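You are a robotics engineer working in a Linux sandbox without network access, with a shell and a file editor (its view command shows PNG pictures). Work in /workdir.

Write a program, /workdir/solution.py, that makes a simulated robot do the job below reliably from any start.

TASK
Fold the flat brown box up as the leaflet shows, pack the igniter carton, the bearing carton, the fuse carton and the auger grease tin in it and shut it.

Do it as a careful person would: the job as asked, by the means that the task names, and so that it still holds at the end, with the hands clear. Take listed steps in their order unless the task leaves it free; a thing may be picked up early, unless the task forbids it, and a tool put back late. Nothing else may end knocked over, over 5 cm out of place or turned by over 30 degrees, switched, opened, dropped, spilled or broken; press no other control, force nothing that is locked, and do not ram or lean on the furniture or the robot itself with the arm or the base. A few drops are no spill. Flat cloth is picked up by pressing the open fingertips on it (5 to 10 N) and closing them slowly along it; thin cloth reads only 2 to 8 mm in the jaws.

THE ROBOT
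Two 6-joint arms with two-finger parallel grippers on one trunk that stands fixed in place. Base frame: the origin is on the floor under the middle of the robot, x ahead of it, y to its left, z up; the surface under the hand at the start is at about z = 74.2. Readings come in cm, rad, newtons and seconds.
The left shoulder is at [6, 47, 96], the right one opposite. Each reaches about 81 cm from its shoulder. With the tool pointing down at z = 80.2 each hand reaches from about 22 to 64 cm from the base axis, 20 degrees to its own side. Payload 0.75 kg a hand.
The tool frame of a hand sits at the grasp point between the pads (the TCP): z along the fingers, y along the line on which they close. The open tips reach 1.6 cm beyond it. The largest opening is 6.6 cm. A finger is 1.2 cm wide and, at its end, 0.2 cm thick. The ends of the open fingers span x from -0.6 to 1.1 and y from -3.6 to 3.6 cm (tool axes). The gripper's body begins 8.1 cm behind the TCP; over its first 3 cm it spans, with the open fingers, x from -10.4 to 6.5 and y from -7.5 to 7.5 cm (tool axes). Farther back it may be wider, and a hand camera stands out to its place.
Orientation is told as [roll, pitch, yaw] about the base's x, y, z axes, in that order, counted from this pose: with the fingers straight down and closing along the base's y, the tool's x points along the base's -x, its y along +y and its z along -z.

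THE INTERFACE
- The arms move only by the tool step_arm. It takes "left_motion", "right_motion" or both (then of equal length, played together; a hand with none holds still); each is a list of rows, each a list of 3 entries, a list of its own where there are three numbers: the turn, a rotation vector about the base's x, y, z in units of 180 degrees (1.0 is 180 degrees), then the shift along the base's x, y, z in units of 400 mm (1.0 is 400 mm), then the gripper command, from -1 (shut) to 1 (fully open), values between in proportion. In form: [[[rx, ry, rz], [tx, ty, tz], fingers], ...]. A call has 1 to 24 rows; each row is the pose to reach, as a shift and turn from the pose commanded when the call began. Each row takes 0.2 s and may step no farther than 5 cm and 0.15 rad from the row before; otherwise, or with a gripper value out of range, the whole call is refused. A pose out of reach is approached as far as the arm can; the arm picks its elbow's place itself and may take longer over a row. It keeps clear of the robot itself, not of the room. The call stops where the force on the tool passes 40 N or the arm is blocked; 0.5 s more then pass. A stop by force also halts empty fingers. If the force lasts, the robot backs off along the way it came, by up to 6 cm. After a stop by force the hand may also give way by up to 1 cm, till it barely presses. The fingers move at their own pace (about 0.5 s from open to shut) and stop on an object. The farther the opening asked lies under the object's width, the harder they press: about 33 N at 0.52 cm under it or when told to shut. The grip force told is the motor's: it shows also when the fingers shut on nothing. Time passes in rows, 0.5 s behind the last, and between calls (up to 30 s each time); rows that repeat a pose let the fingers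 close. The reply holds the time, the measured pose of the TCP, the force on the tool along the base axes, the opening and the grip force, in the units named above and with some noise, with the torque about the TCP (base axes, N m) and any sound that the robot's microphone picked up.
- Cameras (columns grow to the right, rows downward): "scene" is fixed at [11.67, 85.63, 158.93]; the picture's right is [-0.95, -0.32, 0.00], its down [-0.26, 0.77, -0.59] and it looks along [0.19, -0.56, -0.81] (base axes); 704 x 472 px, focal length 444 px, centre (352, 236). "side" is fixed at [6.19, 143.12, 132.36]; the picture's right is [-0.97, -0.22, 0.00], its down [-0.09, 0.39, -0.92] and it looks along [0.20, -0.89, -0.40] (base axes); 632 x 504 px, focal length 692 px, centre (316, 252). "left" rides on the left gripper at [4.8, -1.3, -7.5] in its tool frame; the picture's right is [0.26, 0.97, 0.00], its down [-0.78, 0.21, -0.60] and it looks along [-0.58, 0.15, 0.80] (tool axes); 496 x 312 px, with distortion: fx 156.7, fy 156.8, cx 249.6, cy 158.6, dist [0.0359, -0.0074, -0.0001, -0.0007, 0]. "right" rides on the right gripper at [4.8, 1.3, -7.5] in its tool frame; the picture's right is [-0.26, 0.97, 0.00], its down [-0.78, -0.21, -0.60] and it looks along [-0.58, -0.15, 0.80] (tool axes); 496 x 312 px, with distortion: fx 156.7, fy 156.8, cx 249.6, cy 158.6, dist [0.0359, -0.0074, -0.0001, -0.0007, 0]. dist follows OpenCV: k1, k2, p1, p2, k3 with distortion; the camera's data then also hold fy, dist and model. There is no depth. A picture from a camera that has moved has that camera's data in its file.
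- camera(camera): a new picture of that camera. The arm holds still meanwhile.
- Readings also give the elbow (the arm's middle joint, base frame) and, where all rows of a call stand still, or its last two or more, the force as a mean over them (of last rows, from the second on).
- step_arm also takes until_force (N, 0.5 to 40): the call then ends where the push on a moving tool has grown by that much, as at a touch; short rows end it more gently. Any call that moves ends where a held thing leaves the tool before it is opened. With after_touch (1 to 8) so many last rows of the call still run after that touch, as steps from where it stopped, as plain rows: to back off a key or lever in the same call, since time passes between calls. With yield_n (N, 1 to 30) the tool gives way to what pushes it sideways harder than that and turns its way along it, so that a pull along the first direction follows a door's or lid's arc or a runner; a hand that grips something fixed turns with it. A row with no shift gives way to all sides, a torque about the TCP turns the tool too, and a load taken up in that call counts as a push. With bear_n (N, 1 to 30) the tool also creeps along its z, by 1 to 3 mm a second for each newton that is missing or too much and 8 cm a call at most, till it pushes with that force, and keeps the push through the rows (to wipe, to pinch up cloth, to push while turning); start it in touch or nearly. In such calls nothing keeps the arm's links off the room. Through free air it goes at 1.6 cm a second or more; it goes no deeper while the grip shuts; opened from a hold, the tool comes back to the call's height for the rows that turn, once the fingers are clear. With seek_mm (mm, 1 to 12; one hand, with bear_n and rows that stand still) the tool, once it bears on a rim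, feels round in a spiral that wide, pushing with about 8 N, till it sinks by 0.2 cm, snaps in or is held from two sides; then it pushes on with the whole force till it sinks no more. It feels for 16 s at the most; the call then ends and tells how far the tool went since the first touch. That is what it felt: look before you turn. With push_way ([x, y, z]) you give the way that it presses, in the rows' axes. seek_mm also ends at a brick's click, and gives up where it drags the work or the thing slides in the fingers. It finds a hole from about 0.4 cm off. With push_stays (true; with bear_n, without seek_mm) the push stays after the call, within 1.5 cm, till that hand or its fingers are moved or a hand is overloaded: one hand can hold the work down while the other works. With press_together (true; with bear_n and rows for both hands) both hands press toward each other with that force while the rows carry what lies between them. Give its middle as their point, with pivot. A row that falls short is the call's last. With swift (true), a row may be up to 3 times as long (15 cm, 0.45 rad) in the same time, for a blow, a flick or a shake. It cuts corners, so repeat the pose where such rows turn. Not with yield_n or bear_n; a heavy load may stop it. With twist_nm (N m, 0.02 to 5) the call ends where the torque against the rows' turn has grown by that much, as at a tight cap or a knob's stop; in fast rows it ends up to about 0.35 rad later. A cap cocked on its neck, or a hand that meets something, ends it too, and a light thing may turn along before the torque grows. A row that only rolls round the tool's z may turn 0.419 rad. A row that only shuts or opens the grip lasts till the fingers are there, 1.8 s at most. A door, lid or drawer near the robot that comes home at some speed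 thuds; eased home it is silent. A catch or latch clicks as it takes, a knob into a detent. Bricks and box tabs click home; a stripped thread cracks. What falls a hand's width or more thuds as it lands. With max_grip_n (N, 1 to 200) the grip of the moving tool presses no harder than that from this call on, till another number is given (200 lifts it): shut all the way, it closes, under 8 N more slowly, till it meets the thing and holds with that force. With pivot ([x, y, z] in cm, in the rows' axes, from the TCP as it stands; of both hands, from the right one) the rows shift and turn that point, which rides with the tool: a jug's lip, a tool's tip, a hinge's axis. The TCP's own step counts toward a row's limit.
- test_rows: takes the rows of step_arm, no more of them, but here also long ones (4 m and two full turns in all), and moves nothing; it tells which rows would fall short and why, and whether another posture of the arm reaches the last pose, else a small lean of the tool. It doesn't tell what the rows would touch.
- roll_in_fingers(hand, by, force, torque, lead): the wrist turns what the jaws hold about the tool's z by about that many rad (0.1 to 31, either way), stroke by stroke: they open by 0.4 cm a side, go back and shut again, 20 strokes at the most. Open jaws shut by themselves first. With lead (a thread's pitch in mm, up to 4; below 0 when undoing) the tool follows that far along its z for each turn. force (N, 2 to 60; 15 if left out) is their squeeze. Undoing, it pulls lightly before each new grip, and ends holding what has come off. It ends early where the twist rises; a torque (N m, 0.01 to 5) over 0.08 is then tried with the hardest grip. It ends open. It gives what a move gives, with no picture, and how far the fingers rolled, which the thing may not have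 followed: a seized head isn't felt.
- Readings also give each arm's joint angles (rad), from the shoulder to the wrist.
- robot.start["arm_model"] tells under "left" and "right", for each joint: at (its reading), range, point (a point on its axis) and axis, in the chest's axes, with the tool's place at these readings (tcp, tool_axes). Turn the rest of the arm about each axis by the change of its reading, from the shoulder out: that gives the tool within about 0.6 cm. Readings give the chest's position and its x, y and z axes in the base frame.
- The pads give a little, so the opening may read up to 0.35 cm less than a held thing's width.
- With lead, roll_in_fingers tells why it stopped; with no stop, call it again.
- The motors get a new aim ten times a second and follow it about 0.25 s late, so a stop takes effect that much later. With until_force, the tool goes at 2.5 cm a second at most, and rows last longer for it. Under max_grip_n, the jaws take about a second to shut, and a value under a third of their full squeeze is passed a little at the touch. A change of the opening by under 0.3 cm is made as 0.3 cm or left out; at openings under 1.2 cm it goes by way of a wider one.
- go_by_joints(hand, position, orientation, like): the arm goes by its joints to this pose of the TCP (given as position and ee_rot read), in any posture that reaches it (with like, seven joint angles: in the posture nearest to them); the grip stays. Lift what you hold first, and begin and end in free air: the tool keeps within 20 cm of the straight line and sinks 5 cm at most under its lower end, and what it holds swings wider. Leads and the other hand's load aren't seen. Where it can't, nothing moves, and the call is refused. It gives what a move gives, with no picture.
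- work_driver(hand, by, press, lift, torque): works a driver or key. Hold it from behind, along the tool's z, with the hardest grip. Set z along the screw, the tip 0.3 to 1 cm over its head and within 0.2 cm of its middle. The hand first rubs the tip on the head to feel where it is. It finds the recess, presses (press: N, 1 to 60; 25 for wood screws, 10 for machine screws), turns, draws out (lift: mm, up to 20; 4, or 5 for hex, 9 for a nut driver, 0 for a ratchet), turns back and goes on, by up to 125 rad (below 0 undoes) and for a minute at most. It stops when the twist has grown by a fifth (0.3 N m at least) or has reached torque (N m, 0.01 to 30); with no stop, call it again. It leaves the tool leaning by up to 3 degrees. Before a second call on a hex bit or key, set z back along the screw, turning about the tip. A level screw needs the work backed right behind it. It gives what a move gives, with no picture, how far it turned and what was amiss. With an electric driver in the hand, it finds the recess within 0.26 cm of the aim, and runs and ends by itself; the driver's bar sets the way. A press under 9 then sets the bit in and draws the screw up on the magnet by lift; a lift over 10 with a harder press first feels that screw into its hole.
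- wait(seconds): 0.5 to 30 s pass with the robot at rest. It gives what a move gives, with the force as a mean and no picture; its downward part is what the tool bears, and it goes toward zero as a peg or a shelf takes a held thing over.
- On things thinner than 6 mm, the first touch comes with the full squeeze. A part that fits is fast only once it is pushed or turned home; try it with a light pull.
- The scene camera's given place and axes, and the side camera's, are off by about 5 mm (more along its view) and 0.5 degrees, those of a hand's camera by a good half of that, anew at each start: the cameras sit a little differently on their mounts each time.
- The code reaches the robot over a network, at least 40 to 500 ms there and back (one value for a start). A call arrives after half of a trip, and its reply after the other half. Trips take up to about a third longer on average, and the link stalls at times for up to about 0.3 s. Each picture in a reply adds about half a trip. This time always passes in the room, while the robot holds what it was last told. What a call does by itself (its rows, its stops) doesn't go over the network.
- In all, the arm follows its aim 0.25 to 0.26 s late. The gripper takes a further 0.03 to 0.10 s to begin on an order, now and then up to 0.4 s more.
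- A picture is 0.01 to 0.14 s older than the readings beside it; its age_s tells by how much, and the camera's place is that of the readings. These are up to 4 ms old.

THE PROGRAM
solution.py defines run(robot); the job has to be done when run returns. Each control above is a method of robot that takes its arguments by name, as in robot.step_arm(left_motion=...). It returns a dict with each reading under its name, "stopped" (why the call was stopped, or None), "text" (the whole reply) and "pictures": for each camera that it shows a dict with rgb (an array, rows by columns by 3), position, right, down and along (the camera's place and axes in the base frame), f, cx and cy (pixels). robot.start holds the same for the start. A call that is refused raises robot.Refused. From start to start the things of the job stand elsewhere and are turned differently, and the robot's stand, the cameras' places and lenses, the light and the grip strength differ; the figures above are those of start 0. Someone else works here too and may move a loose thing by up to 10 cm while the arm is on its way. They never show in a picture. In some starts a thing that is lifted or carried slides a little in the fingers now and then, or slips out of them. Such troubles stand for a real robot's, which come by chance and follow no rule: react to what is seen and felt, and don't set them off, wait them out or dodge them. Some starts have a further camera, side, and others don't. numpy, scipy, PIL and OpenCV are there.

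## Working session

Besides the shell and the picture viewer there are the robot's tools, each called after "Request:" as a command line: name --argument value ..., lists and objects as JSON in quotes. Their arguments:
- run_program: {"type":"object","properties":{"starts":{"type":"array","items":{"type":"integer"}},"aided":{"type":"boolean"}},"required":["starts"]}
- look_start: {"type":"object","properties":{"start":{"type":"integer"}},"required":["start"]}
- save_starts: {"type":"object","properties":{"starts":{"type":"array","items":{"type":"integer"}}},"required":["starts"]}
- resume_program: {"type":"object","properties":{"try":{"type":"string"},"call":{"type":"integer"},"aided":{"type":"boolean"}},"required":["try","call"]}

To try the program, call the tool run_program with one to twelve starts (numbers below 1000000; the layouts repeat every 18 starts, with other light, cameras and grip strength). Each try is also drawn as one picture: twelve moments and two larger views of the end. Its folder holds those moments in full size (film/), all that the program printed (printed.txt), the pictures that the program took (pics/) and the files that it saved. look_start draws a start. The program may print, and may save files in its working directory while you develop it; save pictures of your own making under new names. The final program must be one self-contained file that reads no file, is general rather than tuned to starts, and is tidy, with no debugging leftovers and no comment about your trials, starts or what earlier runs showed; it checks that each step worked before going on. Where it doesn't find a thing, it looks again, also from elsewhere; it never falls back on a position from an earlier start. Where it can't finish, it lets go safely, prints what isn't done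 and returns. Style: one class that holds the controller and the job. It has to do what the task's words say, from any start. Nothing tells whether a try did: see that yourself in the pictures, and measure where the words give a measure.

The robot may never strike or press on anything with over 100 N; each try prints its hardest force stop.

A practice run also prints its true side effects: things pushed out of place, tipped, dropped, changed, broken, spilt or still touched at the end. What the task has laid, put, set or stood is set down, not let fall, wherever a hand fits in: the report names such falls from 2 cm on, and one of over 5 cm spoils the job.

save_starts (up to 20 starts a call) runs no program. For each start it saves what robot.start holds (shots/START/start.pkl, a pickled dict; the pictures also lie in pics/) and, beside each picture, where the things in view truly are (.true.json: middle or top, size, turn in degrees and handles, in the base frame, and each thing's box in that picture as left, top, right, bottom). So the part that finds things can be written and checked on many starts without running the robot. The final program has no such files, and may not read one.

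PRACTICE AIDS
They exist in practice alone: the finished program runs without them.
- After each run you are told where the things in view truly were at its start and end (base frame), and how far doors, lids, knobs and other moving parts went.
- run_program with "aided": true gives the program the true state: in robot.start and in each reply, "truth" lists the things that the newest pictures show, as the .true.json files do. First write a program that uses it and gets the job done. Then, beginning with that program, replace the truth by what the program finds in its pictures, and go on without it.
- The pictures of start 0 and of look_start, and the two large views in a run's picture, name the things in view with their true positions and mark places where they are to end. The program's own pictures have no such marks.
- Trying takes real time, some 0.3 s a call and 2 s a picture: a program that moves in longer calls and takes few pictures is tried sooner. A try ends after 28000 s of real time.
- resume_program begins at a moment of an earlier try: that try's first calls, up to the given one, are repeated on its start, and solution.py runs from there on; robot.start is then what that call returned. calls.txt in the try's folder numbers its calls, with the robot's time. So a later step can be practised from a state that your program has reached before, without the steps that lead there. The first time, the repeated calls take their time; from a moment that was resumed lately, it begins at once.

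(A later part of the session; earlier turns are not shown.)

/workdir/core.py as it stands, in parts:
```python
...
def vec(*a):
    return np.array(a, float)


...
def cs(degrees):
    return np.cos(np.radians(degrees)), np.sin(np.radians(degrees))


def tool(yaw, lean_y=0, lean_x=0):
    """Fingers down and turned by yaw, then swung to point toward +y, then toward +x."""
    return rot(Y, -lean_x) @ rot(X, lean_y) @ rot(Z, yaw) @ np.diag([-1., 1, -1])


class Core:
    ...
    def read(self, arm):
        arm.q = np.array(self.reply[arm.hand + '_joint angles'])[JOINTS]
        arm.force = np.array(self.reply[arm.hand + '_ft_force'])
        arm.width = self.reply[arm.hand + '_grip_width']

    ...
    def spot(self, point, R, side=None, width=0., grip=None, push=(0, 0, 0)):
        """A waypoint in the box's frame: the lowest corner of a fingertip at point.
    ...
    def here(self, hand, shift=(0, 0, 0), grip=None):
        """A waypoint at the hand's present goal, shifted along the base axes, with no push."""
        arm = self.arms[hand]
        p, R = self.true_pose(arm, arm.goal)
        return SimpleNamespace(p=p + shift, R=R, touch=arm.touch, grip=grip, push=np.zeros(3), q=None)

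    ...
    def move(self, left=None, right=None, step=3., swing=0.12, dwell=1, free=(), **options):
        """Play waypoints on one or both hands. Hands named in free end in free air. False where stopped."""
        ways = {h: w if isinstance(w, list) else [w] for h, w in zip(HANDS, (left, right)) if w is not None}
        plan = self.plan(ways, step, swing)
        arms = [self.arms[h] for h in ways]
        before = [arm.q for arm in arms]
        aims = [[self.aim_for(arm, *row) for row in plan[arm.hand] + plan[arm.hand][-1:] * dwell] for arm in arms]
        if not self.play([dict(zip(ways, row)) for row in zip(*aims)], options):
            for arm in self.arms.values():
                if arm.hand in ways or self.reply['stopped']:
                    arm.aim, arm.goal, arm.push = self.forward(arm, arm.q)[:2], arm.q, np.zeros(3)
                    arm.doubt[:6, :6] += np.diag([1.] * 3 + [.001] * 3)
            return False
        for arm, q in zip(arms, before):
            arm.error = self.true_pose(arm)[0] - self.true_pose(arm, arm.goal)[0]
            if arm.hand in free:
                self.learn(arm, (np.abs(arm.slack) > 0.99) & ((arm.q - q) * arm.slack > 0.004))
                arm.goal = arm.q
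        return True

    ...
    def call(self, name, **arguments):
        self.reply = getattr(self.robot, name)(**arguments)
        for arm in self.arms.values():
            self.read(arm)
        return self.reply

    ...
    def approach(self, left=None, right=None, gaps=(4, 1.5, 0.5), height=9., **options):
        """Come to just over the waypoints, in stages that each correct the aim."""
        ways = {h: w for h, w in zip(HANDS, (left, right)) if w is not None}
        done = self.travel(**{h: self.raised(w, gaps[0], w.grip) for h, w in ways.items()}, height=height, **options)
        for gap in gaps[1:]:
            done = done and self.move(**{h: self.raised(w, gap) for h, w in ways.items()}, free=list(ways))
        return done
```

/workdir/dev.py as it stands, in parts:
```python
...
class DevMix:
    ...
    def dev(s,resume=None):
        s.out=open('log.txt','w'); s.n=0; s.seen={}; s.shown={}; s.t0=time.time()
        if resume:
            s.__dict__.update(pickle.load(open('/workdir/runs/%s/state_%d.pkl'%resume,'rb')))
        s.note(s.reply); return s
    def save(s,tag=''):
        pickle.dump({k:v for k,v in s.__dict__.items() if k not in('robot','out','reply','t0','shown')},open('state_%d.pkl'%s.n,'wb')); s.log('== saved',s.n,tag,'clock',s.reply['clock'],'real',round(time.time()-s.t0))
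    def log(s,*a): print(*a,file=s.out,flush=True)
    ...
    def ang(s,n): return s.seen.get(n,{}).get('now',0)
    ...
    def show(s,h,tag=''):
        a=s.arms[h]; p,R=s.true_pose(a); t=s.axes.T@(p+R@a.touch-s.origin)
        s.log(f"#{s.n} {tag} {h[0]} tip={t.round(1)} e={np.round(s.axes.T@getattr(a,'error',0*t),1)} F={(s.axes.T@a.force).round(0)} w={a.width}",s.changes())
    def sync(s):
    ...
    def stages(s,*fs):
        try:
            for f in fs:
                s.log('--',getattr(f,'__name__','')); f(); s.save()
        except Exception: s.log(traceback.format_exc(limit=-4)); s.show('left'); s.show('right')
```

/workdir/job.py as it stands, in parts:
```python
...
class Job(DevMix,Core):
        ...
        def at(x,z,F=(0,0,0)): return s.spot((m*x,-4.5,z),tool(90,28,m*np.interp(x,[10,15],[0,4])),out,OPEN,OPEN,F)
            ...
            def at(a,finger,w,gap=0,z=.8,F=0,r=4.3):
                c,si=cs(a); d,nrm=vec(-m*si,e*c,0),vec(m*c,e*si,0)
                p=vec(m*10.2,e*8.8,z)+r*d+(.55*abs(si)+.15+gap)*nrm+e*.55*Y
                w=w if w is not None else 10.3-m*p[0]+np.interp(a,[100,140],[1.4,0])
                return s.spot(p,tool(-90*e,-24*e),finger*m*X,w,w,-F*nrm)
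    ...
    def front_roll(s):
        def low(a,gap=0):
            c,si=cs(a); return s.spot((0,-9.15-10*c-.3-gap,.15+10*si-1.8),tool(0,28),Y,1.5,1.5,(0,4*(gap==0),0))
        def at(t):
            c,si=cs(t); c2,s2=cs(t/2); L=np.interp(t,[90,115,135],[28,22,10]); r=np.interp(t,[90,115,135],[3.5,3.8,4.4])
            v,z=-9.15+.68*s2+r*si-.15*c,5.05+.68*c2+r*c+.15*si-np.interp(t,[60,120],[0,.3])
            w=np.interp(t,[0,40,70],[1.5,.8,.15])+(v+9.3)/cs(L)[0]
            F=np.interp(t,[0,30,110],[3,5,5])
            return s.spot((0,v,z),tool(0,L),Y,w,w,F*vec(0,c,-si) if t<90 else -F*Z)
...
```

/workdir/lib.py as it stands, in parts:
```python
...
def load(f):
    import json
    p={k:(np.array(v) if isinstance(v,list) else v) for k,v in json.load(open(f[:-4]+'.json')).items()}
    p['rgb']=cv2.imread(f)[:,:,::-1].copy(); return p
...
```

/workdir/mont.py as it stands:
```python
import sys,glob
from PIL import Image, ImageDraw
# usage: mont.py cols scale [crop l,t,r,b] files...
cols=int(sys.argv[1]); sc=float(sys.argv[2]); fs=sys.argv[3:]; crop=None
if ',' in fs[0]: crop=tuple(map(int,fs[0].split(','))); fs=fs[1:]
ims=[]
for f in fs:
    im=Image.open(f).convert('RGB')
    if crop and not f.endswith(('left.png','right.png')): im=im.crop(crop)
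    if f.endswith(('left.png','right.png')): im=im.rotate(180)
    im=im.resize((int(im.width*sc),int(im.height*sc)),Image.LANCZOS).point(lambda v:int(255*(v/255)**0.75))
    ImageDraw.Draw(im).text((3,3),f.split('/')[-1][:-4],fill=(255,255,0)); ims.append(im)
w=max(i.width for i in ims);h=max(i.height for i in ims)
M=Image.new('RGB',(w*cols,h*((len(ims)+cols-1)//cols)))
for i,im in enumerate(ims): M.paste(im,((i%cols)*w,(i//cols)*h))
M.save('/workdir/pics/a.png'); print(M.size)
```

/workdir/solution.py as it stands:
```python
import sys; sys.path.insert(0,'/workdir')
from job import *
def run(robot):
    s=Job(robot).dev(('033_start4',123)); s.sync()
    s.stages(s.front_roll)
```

```bash
cd /workdir && python3 - <<'E'
s=open('core.py').read()
s=s.replace("""        for arm in self.arms.values():
            self.read(arm)
        return self.reply""","""        if 'left_joint angles' in self.reply:
            for arm in self.arms.values():
                self.read(arm)
        return self.reply""")
open('core.py','w').write(s)
s=open('dev.py').read()
s=s.replace("s.reply['clock']","s.reply.get('clock')")
open('dev.py','w').write(s)
s=open('job.py').read()
a=s.index('        def at(t):')
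s=s[:a]+'''        def at(t,grip=None):
            c,si=cs(t); c2,s2=cs(min(t*.7,90)); L=np.interp(t,[90,115,135,160],[28,24,13,0]); r=np.interp(t,[90,125],[3.6,4.1])
            v,z=-9.15+.68*s2+r*si-.15*c,5.05+.68*c2+r*c+.15*si
            w=np.interp(t,[0,40,70],[1.5,.8,.1])+(v+9.3)/cs(L)[0]
            F=np.interp(t,[0,30,110,140,170,180],[3,5,7,10,10,4])
            return s.spot((0,v,z),tool(0,L),Y,w,w if grip is None else grip,F*vec(0,c,-si) if t<90 else -F*Z)
        a=s.ang('front wall')+(s.ang('wall top')+s.ang('inner wall'))/2
        assert a>20
        s.move(right=[s.here('right',(0,-2,0)),low(a,3)],free=['right'])
        s.move(right=[low(x) for x in np.linspace(a,85,6)]+[at(0)],step=1.5); s.show('right',0); t=0
        for t1 in (90,130,150,160,170,180):
            s.move(right=[at(x) for x in np.arange(t+10,t1+1,10)],step=1); s.show('right',t1); t=t1
        s.move(right=at(180,0),dwell=3); s.show('right','squeeze'); s.call('camera',camera='right'); s.call('camera',camera='left')
        s.move(right=s.here('right',grip=3),dwell=2); s.show('right','open')
        s.move(right=s.here('right',(0,0,7))); s.show('right','up'); s.call('camera',camera='right')
'''
open('job.py','w').write(s)
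E
python3 dry.py | cut -c1-250 | grep -v err | tail -4
```

```text
-- front_roll
== ok, clock 16 {'right': 'j2<52 j3>61 j5>31 |j4|<51 |j6|<54'} 
```

Request:
resume_program --try "033_start4" --call 123 --aided true

```text
start 4: the program ran to its end; ended at 283 s after 14 calls; force stops 0; side effects: spares box is still touched; picture: runs/036_start4/film.png
truly, at the start (base frame, cm): flat brown box middle [36.3, 9.4, 74.3], turned 3.0 degrees; igniter carton middle [39.6, -16.9, 75.3], turned -72.0 degrees; flat brown box inside top [36.3, 9.5, 74.5], turned 3.0 degrees; bearing carton middle [51.0, -24.7, 75.2], turned 140.0 degrees; fuse carton middle [36.7, -28.7, 75.2], turned -78.0 degrees; auger grease tin middle [53.1, -12.3, 75.3], turned -42.0 degrees; flat brown box front wall middle [37.0, -2.2, 74.3], turned to -0.0 degrees (shut 90.0, open 0.0); flat brown box left side middle [23.7, 8.6, 74.3], turned to 0.0 degrees (shut 90.0, open 0.0); flat brown box wall top middle [37.2, -5.0, 74.3], turned to -0.0 degrees (shut 90.0, open 0.0); flat brown box left front ear middle [24.5, -3.1, 74.3], turned to -0.0 degrees (shut 90.0, open 0.0); flat brown box back wall middle [35.7, 21.0, 74.3], turned to -0.0 degrees (shut 90.0, open 0.0); flat brown box right side middle [48.9, 10.1, 74.3], turned to 0.0 degrees (shut 90.0, open 0.0); flat brown box inner wall middle [37.4, -7.8, 74.3], turned to 0.0 degrees (shut 90.0, open 0.0); flat brown box right front ear middle [49.6, -1.6, 74.3], turned to -0.0 degrees (shut 90.0, open 0.0); flat brown box left back ear middle [23.1, 20.2, 74.3], turned to 0.0 degrees (shut 90.0, open 0.0); flat brown box right back ear middle [48.2, 21.7, 74.3], turned to 0.0 degrees (shut 90.0, open 0.0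)
truly, at the end (base frame, cm): flat brown box middle [35.6, 7.7, 74.3], turned 0.0 degrees; igniter carton middle [39.8, -20.5, 75.3], turned -69.0 degrees; flat brown box inside top [35.6, 7.9, 74.5], turned 0.0 degrees; bearing carton middle [51.0, -24.7, 75.2], turned 140.0 degrees; fuse carton middle [36.7, -28.7, 75.2], turned -78.0 degrees; auger grease tin middle [54.7, -12.2, 75.3], turned -49.0 degrees; flat brown box wall top middle [35.6, -1.2, 79.4], turned to 69.7 degrees (shut 90.0, open 0.0); flat brown box inner wall middle [35.6, -0.8, 77.1], turned to 108.4 degrees (shut 90.0, open 0.0); flat brown box front wall middle [35.6, -1.5, 76.8], turned to 89.8 degrees (shut 90.0, open 0.0); flat brown box back wall middle [35.5, 19.3, 74.4], turned to 0.2 degrees (shut 90.0, open 0.0); flat brown box right front ear middle [42.9, -1.1, 76.9], turned to 89.6 degrees (shut 90.0, open 0.0); flat brown box left front ear middle [28.4, -1.2, 76.8], turned to 89.6 degrees (shut 90.0, open 0.0); flat brown box right side middle [45.8, 7.7, 76.8], turned to 88.6 degrees (shut 90.0, open 0.0); flat brown box left side middle [25.4, 7.6, 76.8], turned to 89.7 degrees (shut 90.0, open 0.0); flat brown box right back ear middle [46.0, 19.3, 76.8], turned to -6.0 degrees (shut 90.0, open 0.0); flat brown box left back ear middle [24.4, 19.0, 76.8], turned to -20.5 degrees (shut 90.0, open 0.0)
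truly, parts that move: flat brown box front wall turns from 90 (shut) to 0 (open) degrees: -0 at the start, -0 to 89.9 on the way, 89.8 at the end; flat brown box left side turns from 90 (shut) to 0 (open) degrees: 0 at the start, 0 to 90.2 on the way, 89.7 at the end; flat brown box wall top turns from 90 (shut) to 0 (open) degrees: -0 at the start, -0 to 97.4 on the way, 69.7 at the end; flat brown box left front ear turns from 90 (shut) to 0 (open) degrees: -0 at the start, -0 to 92.7 on the way, 89.6 at the end; flat brown box back wall turns from 90 (shut) to 0 (open) degrees: -0 at the start, -0 to 0.3 on the way, 0.2 at the end; flat brown box right side turns from 90 (shut) to 0 (open) degrees: 0 at the start, 0 to 90.1 on the way, 88.6 at the end; flat brown box inner wall turns from 90 (shut) to 0 (open) degrees: 0 at the start, 0 to 109.3 on the way, 108.4 at the end; flat brown box right front ear turns from 90 (shut) to 0 (open) degrees: -0 at the start, -0 to 94.7 on the way, 89.6 at the end
```

```bash
cd /workdir && cat $(ls -d runs/* | tail -1)/log.txt; ls $(ls -d runs/* | tail -1)/pics/*.png
```

```text
-- front_roll
#125 0 r tip=[-0.1 -9.   9.3] e=[-0.1  0.3 -0.1] F=[-4. -6. -1.] w=1.5 FW=87 IW=5 LBE=-20 LFE=89 LS=86 RBE=-6 RFE=89 RS=82 WT=6 box=35.6,7.8,74.3/0/0
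#126 90 r tip=[-0.2 -4.9  5.4] e=[-0.2  0.1 -0.1] F=[-1. -1.  5.] w=5.11 FW=88 IW=14 LFE=93 LS=87 RFE=95 RS=86 WT=74
#127 130 r tip=[-0.1 -5.5  1.9] e=[-0.1 -0.2 -0.6] F=[-2. -3.  6.] w=4.35 IW=37 LFE=90 LS=90 RFE=90 RS=90 WT=97
#128 150 r tip=[-0.2 -6.4  0.7] e=[-0.2 -0.1 -0.8] F=[-0.  1.  4.] w=3.28 FW=89 IW=59
#129 160 r tip=[-0.3 -6.7  0.7] e=[-0.3  0.2 -0.6] F=[-1.  0.  3.] w=2.58 IW=62
#130 170 r tip=[-0.3 -7.2  0.7] e=[-0.3  0.4 -0.4] F=[3. 8. 0.] w=2.07 IW=78 WT=86
#131 180 r tip=[-0.2 -8.1  0.7] e=[-0.2  0.2 -0.3] F=[3. 6. 0.] w=1.18 FW=90 IW=106 RS=89 WT=70
#132 squeeze r tip=[-0.2 -8.2  0.7] e=[-0.2  0.1 -0.2] F=[3. 8. 0.] w=0.83 IW=109 WT=71
#135 open r tip=[ 0.  -8.5  0.7] e=[ 0.  -0.2 -0.2] F=[ 4.  5. -2.] w=3.02 IW=108 WT=70
#136 up r tip=[ 0.3 -8.6  7.9] e=[ 0.2 -0.3 -0. ] F=[-0. -1. -3.] w=3.02 
== saved 137  clock None real 28
runs/036_start4/pics/175_right.png
runs/036_start4/pics/176_left.png
runs/036_start4/pics/179_right.png
```

```bash
cd /workdir; ls runs/036_start4; head -c 600 runs/036_start4/printed.txt; grep -il "click" -r runs/036_start4 | head; python3 mont.py 3 1.3 runs/036_start4/pics/175_right.png runs/036_start4/pics/176_left.png runs/036_start4/pics/179_right.png
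```

```text
calls.txt
film
film.png
log.txt
pics
printed.txt
solution.py
state_137.pkl
(1932, 405)
```

View /workdir/pics/a.png

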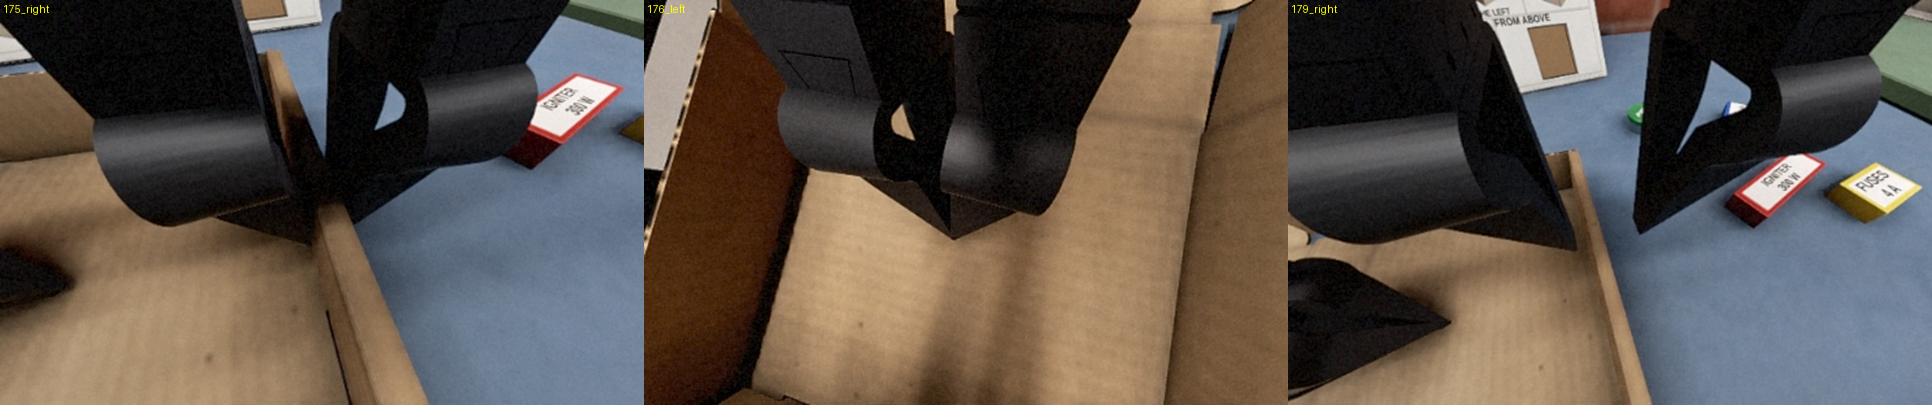

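```bash
cd /workdir && cat >> job.py <<'E'
    def seat(s):
        s.call('wait',seconds=1); s.sync()
        for u,P in((0,8),(0,18),(5.5,18)):
            def at(P,z=5.3): return s.spot((u,-8.6,z),tool(90,0),grip=0,push=(0,0,-P))
            s.approach(right=at(0),gaps=(2,.6),height=7); s.move(right=at(P)); s.show('right',P); s.log(s.reply['text'].replace('\n','|')[-330:],[k for k in s.reply if 'left' not in k and 'right' not in k])
            s.move(right=at(0,7)); s.show('right','up')
        s.move(right=s.spot((3,-5,7),tool(0,-25),grip=OPEN)); s.call('camera',camera='right')
E
cat > solution.py <<'E'
import sys; sys.path.insert(0,'/workdir')
from job import *
def run(robot):
    s=Job(robot).dev(('036_start4',137))
    s.stages(s.seat)
E
python3 dry.py | cut -c1-250 | grep -v err | tail -2; tail -4 runs/036_start4/calls.txt
```

```text
RuntimeError: the right hand cannot reach [38.5  3.4 82.7] [56. 65. 27. -5. 95.  3.]

134 278.9 s camera
135 280.5 s step_arm
136 282.2 s step_arm
137 282.5 s camera
```

```bash
cd /workdir && sed -i 's/s.move(right=s.spot((3,-5,7),tool(0,-25),grip=OPEN)); s.call/s.move(right=s.spot((3,-7,7),tool(90,0),grip=OPEN)); s.call/' job.py; python3 dry.py | cut -c1-250 | grep -v err | tail -1
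```

```text
== ok, clock 18 {'right': 'j2<56 j3>43 j5>70 |j4|<4 |j6|<54'} 
```

Request:
resume_program --try "036_start4" --call 137 --aided true

```text
start 4: the program ran to its end; ended at 306 s after 15 calls; force stops 0; side effects: spares box is still touched; picture: runs/037_start4/film.png
truly, at the start (base frame, cm): flat brown box middle [36.3, 9.4, 74.3], turned 3.0 degrees; igniter carton middle [39.6, -16.9, 75.3], turned -72.0 degrees; flat brown box inside top [36.3, 9.5, 74.5], turned 3.0 degrees; bearing carton middle [51.0, -24.7, 75.2], turned 140.0 degrees; fuse carton middle [36.7, -28.7, 75.2], turned -78.0 degrees; auger grease tin middle [53.1, -12.3, 75.3], turned -42.0 degrees; flat brown box front wall middle [37.0, -2.2, 74.3], turned to -0.0 degrees (shut 90.0, open 0.0); flat brown box left side middle [23.7, 8.6, 74.3], turned to 0.0 degrees (shut 90.0, open 0.0); flat brown box wall top middle [37.2, -5.0, 74.3], turned to -0.0 degrees (shut 90.0, open 0.0); flat brown box left front ear middle [24.5, -3.1, 74.3], turned to -0.0 degrees (shut 90.0, open 0.0); flat brown box back wall middle [35.7, 21.0, 74.3], turned to -0.0 degrees (shut 90.0, open 0.0); flat brown box right side middle [48.9, 10.1, 74.3], turned to 0.0 degrees (shut 90.0, open 0.0); flat brown box inner wall middle [37.4, -7.8, 74.3], turned to 0.0 degrees (shut 90.0, open 0.0); flat brown box right front ear middle [49.6, -1.6, 74.3], turned to -0.0 degrees (shut 90.0, open 0.0); flat brown box left back ear middle [23.1, 20.2, 74.3], turned to 0.0 degrees (shut 90.0, open 0.0); flat brown box right back ear middle [48.2, 21.7, 74.3], turned to 0.0 degrees (shut 90.0, open 0.0)
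truly, at the end (base frame, cm): flat brown box middle [35.6, 7.7, 74.3], turned 0.0 degrees; igniter carton middle [39.8, -20.5, 75.3], turned -69.0 degrees; flat brown box inside top [35.6, 7.8, 74.5], turned 0.0 degrees; bearing carton middle [51.0, -24.7, 75.2], turned 140.0 degrees; fuse carton middle [36.7, -28.7, 75.2], turned -78.0 degrees; auger grease tin middle [54.7, -12.2, 75.3], turned -49.0 degrees; flat brown box wall top middle [35.6, -1.2, 79.4], turned to 69.9 degrees (shut 90.0, open 0.0); flat brown box inner wall middle [35.6, -0.7, 77.1], turned to 107.3 degrees (shut 90.0, open 0.0); flat brown box front wall middle [35.6, -1.5, 76.8], turned to 89.7 degrees (shut 90.0, open 0.0); flat brown box right front ear middle [42.9, -1.1, 76.9], turned to 89.6 degrees (shut 90.0, open 0.0); flat brown box back wall middle [35.6, 19.3, 74.4], turned to 0.2 degrees (shut 90.0, open 0.0); flat brown box right side middle [45.8, 7.7, 76.8], turned to 88.3 degrees (shut 90.0, open 0.0); flat brown box left side middle [25.4, 7.7, 76.8], turned to 88.9 degrees (shut 90.0, open 0.0); flat brown box left front ear middle [28.4, -1.2, 76.9], turned to 89.6 degrees (shut 90.0, open 0.0); flat brown box right back ear middle [46.1, 19.3, 76.8], turned to -6.0 degrees (shut 90.0, open 0.0); flat brown box left back ear middle [24.4, 19.0, 76.8], turned to -20.5 degrees (shut 90.0, open 0.0)
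truly, parts that move: flat brown box front wall turns from 90 (shut) to 0 (open) degrees: -0 at the start, -0 to 89.9 on the way, 89.7 at the end; flat brown box left side turns from 90 (shut) to 0 (open) degrees: 0 at the start, 0 to 90.2 on the way, 88.9 at the end; flat brown box wall top turns from 90 (shut) to 0 (open) degrees: -0 at the start, -0 to 97.4 on the way, 69.9 at the end; flat brown box left front ear turns from 90 (shut) to 0 (open) degrees: -0 at the start, -0 to 92.7 on the way, 89.6 at the end; flat brown box back wall turns from 90 (shut) to 0 (open) degrees: -0 at the start, -0 to 0.3 on the way, 0.2 at the end; flat brown box right side turns from 90 (shut) to 0 (open) degrees: 0 at the start, 0 to 90.1 on the way, 88.3 at the end; flat brown box inner wall turns from 90 (shut) to 0 (open) degrees: 0 at the start, 0 to 109.3 on the way, 107.3 at the end; flat brown box right front ear turns from 90 (shut) to 0 (open) degrees: -0 at the start, -0 to 94.7 on the way, 89.6 at the end
```

```bash
cd /workdir && cat $(ls -d runs/* | tail -1)/log.txt; ls $(ls -d runs/* | tail -1)/pics/*.png
```

```text
-- seat
#141 8 r tip=[-0.1 -8.8  5. ] e=[-0.1 -0.2 -0.3] F=[ 1. -1. 15.] w=0.0 FW=90 IW=108 LBE=-20 LFE=90 LS=89 RBE=-6 RFE=90 RS=88 WT=70 box=35.6,7.7,74.3/0/0
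ight_grip_width: 0.0|right_grip_force: 24.7|right_joint angles: [0.967, 0.843, 0.0, 1.072, 0.084, 1.237, -0.621]|right_elbow: [21.01, -25.31, 111.48]|right joints allow a turn about the tool's z of: [3.665, -2.443]|chest position: [-0.02, -0.02, 95.99]|chest axes: [[1.0, 0.0, 0.0005], [0.0, 1.0, 0.0002], [-0.0005, -0.0002, 1.0]] ['stopped', 'text', 'clock', 'chest position', 'chest axes', 'truth', 'pictures']
#142 up r tip=[-0.  -8.6  6.8] e=[-0.   0.1 -0.2] F=[-1. -1. -2.] w=0.0 
#145 18 r tip=[-0.2 -8.8  5. ] e=[-0.2 -0.2 -0.3] F=[ 2.  2. 23.] w=0.0 
|right_grip_width: 0.0|right_grip_force: 25.0|right_joint angles: [0.97, 0.836, 0.0, 1.084, 0.082, 1.227, -0.621]|right_elbow: [20.88, -25.3, 111.68]|right joints allow a turn about the tool's z of: [3.665, -2.443]|chest position: [-0.03, -0.01, 95.99]|chest axes: [[1.0, 0.0, 0.0006], [0.0, 1.0, 0.0001], [-0.0006, -0.0001, 1.0]] ['stopped', 'text', 'clock', 'chest position', 'chest axes', 'truth', 'pictures']
#146 up r tip=[-0.1 -8.7  7.1] e=[-0.1 -0.1  0.1] F=[-1. -1. -2.] w=0.0 
#149 18 r tip=[ 5.3 -8.9  4.9] e=[-0.2 -0.3 -0.4] F=[-4. -5. 18.] w=0.0 IW=107
]|right_grip_width: 0.0|right_grip_force: 25.3|right_joint angles: [0.888, 0.99, 0.0, 0.789, 0.082, 1.377, -0.7]|right_elbow: [23.88, -25.01, 107.52]|right joints allow a turn about the tool's z of: [3.665, -2.269]|chest position: [-0.03, -0.01, 95.99]|chest axes: [[1.0, 0.0, 0.0006], [0.0, 1.0, 0.0001], [-0.0006, -0.0001, 1.0]] ['stopped', 'text', 'clock', 'chest position', 'chest axes', 'truth', 'pictures']
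#150 up r tip=[ 5.4 -8.8  7. ] e=[-0.1 -0.2  0. ] F=[-0.  0. -2.] w=0.0 
== saved 152  clock None real 24
runs/037_start4/pics/180_right.png
runs/037_start4/pics/197_right.png
```

```bash
cd /workdir && python3 - <<'E'
import pickle,sys,json
sys.path.insert(0,'/workdir')
st=pickle.load(open('runs/037_start4/state_152.pkl','rb'))
for n in ('box','front wall','wall top','inner wall','right front ear','right side'): print({k:v for k,v in st['seen'][n].items() if k not in('box','name')})
st=pickle.load(open('runs/029_start4/state_106.pkl','rb'))
for n in ('box','front wall','wall top','inner wall'): print({k:v for k,v in st['seen'][n].items() if k not in('box','name')})
E
python3 mont.py 2 2 runs/037_start4/pics/197_right.png runs/036_start4/pics/175_right.png
```

```text
{'centre': [35.6, 7.7, 74.3], 'size': [20.3, 18.3, 0.3], 'yaw': 0.0, 'tilt': 0, 'foot_top_z': [74.2, 74.5]}
{'centre': [35.6, -1.5, 76.8], 'moves': 'turns', 'axis': [-1.0, 0.0, 0.0], 'pivot': [35.6, -1.5, 74.3], 'now': 89.7, 'shut_open': [90.0, 0.0]}
{'centre': [35.6, -1.2, 79.4], 'moves': 'turns', 'axis': [-1.0, 0.0, 0.0], 'pivot': [35.6, -1.5, 79.3], 'now': 69.9, 'shut_open': [90.0, 0.0]}
{'centre': [35.6, -0.7, 77.1], 'handles': [[35.6, -0.7, 75.5]], 'moves': 'turns', 'axis': [-1.0, 0.0, 0.0], 'pivot': [35.6, -0.9, 79.5], 'now': 107.3, 'shut_open': [90.0, 0.0]}
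{'centre': [42.9, -1.1, 76.9], 'handles': [[40.6, -1.2, 76.5]], 'moves': 'turns', 'axis': [-0.03, 0.0, -1.0], 'pivot': [45.9, -1.1, 76.9], 'now': 89.6, 'shut_open': [90.0, 0.0]}
{'centre': [45.8, 7.7, 76.8], 'moves': 'turns', 'axis': [0.0, -1.0, 0.0], 'pivot': [45.8, 7.7, 74.3], 'now': 88.3, 'shut_open': [90.0, 0.0]}
{'centre': [35.4, 7.0, 74.3], 'size': [20.3, 18.3, 0.3], 'yaw': 1.0, 'tilt': 0, 'foot_top_z': [74.2, 74.5]}
{'centre': [35.7, -4.6, 74.4], 'moves': 'turns', 'axis': [-1.0, -0.02, 0.0], 'pivot': [35.6, -2.2, 74.3], 'now': 0.0, 'shut_open': [90.0, 0.0]}
{'centre': [35.7, -7.4, 74.4], 'moves': 'turns', 'axis': [-1.0, -0.02, 0.0], 'pivot': [35.7, -7.1, 74.4], 'now': 0.1, 'shut_open': [90.0, 0.0]}
{'centre': [35.8, -10.2, 74.4], 'handles': [[35.8, -11.8, 74.4]], 'moves': 'turns', 'axis': [-1.0, -0.02, 0.0], 'pivot': [35.7, -7.7, 74.4], 'now': 0.0, 'shut_open': [90.0, 0.0]}
(1984, 624)
```

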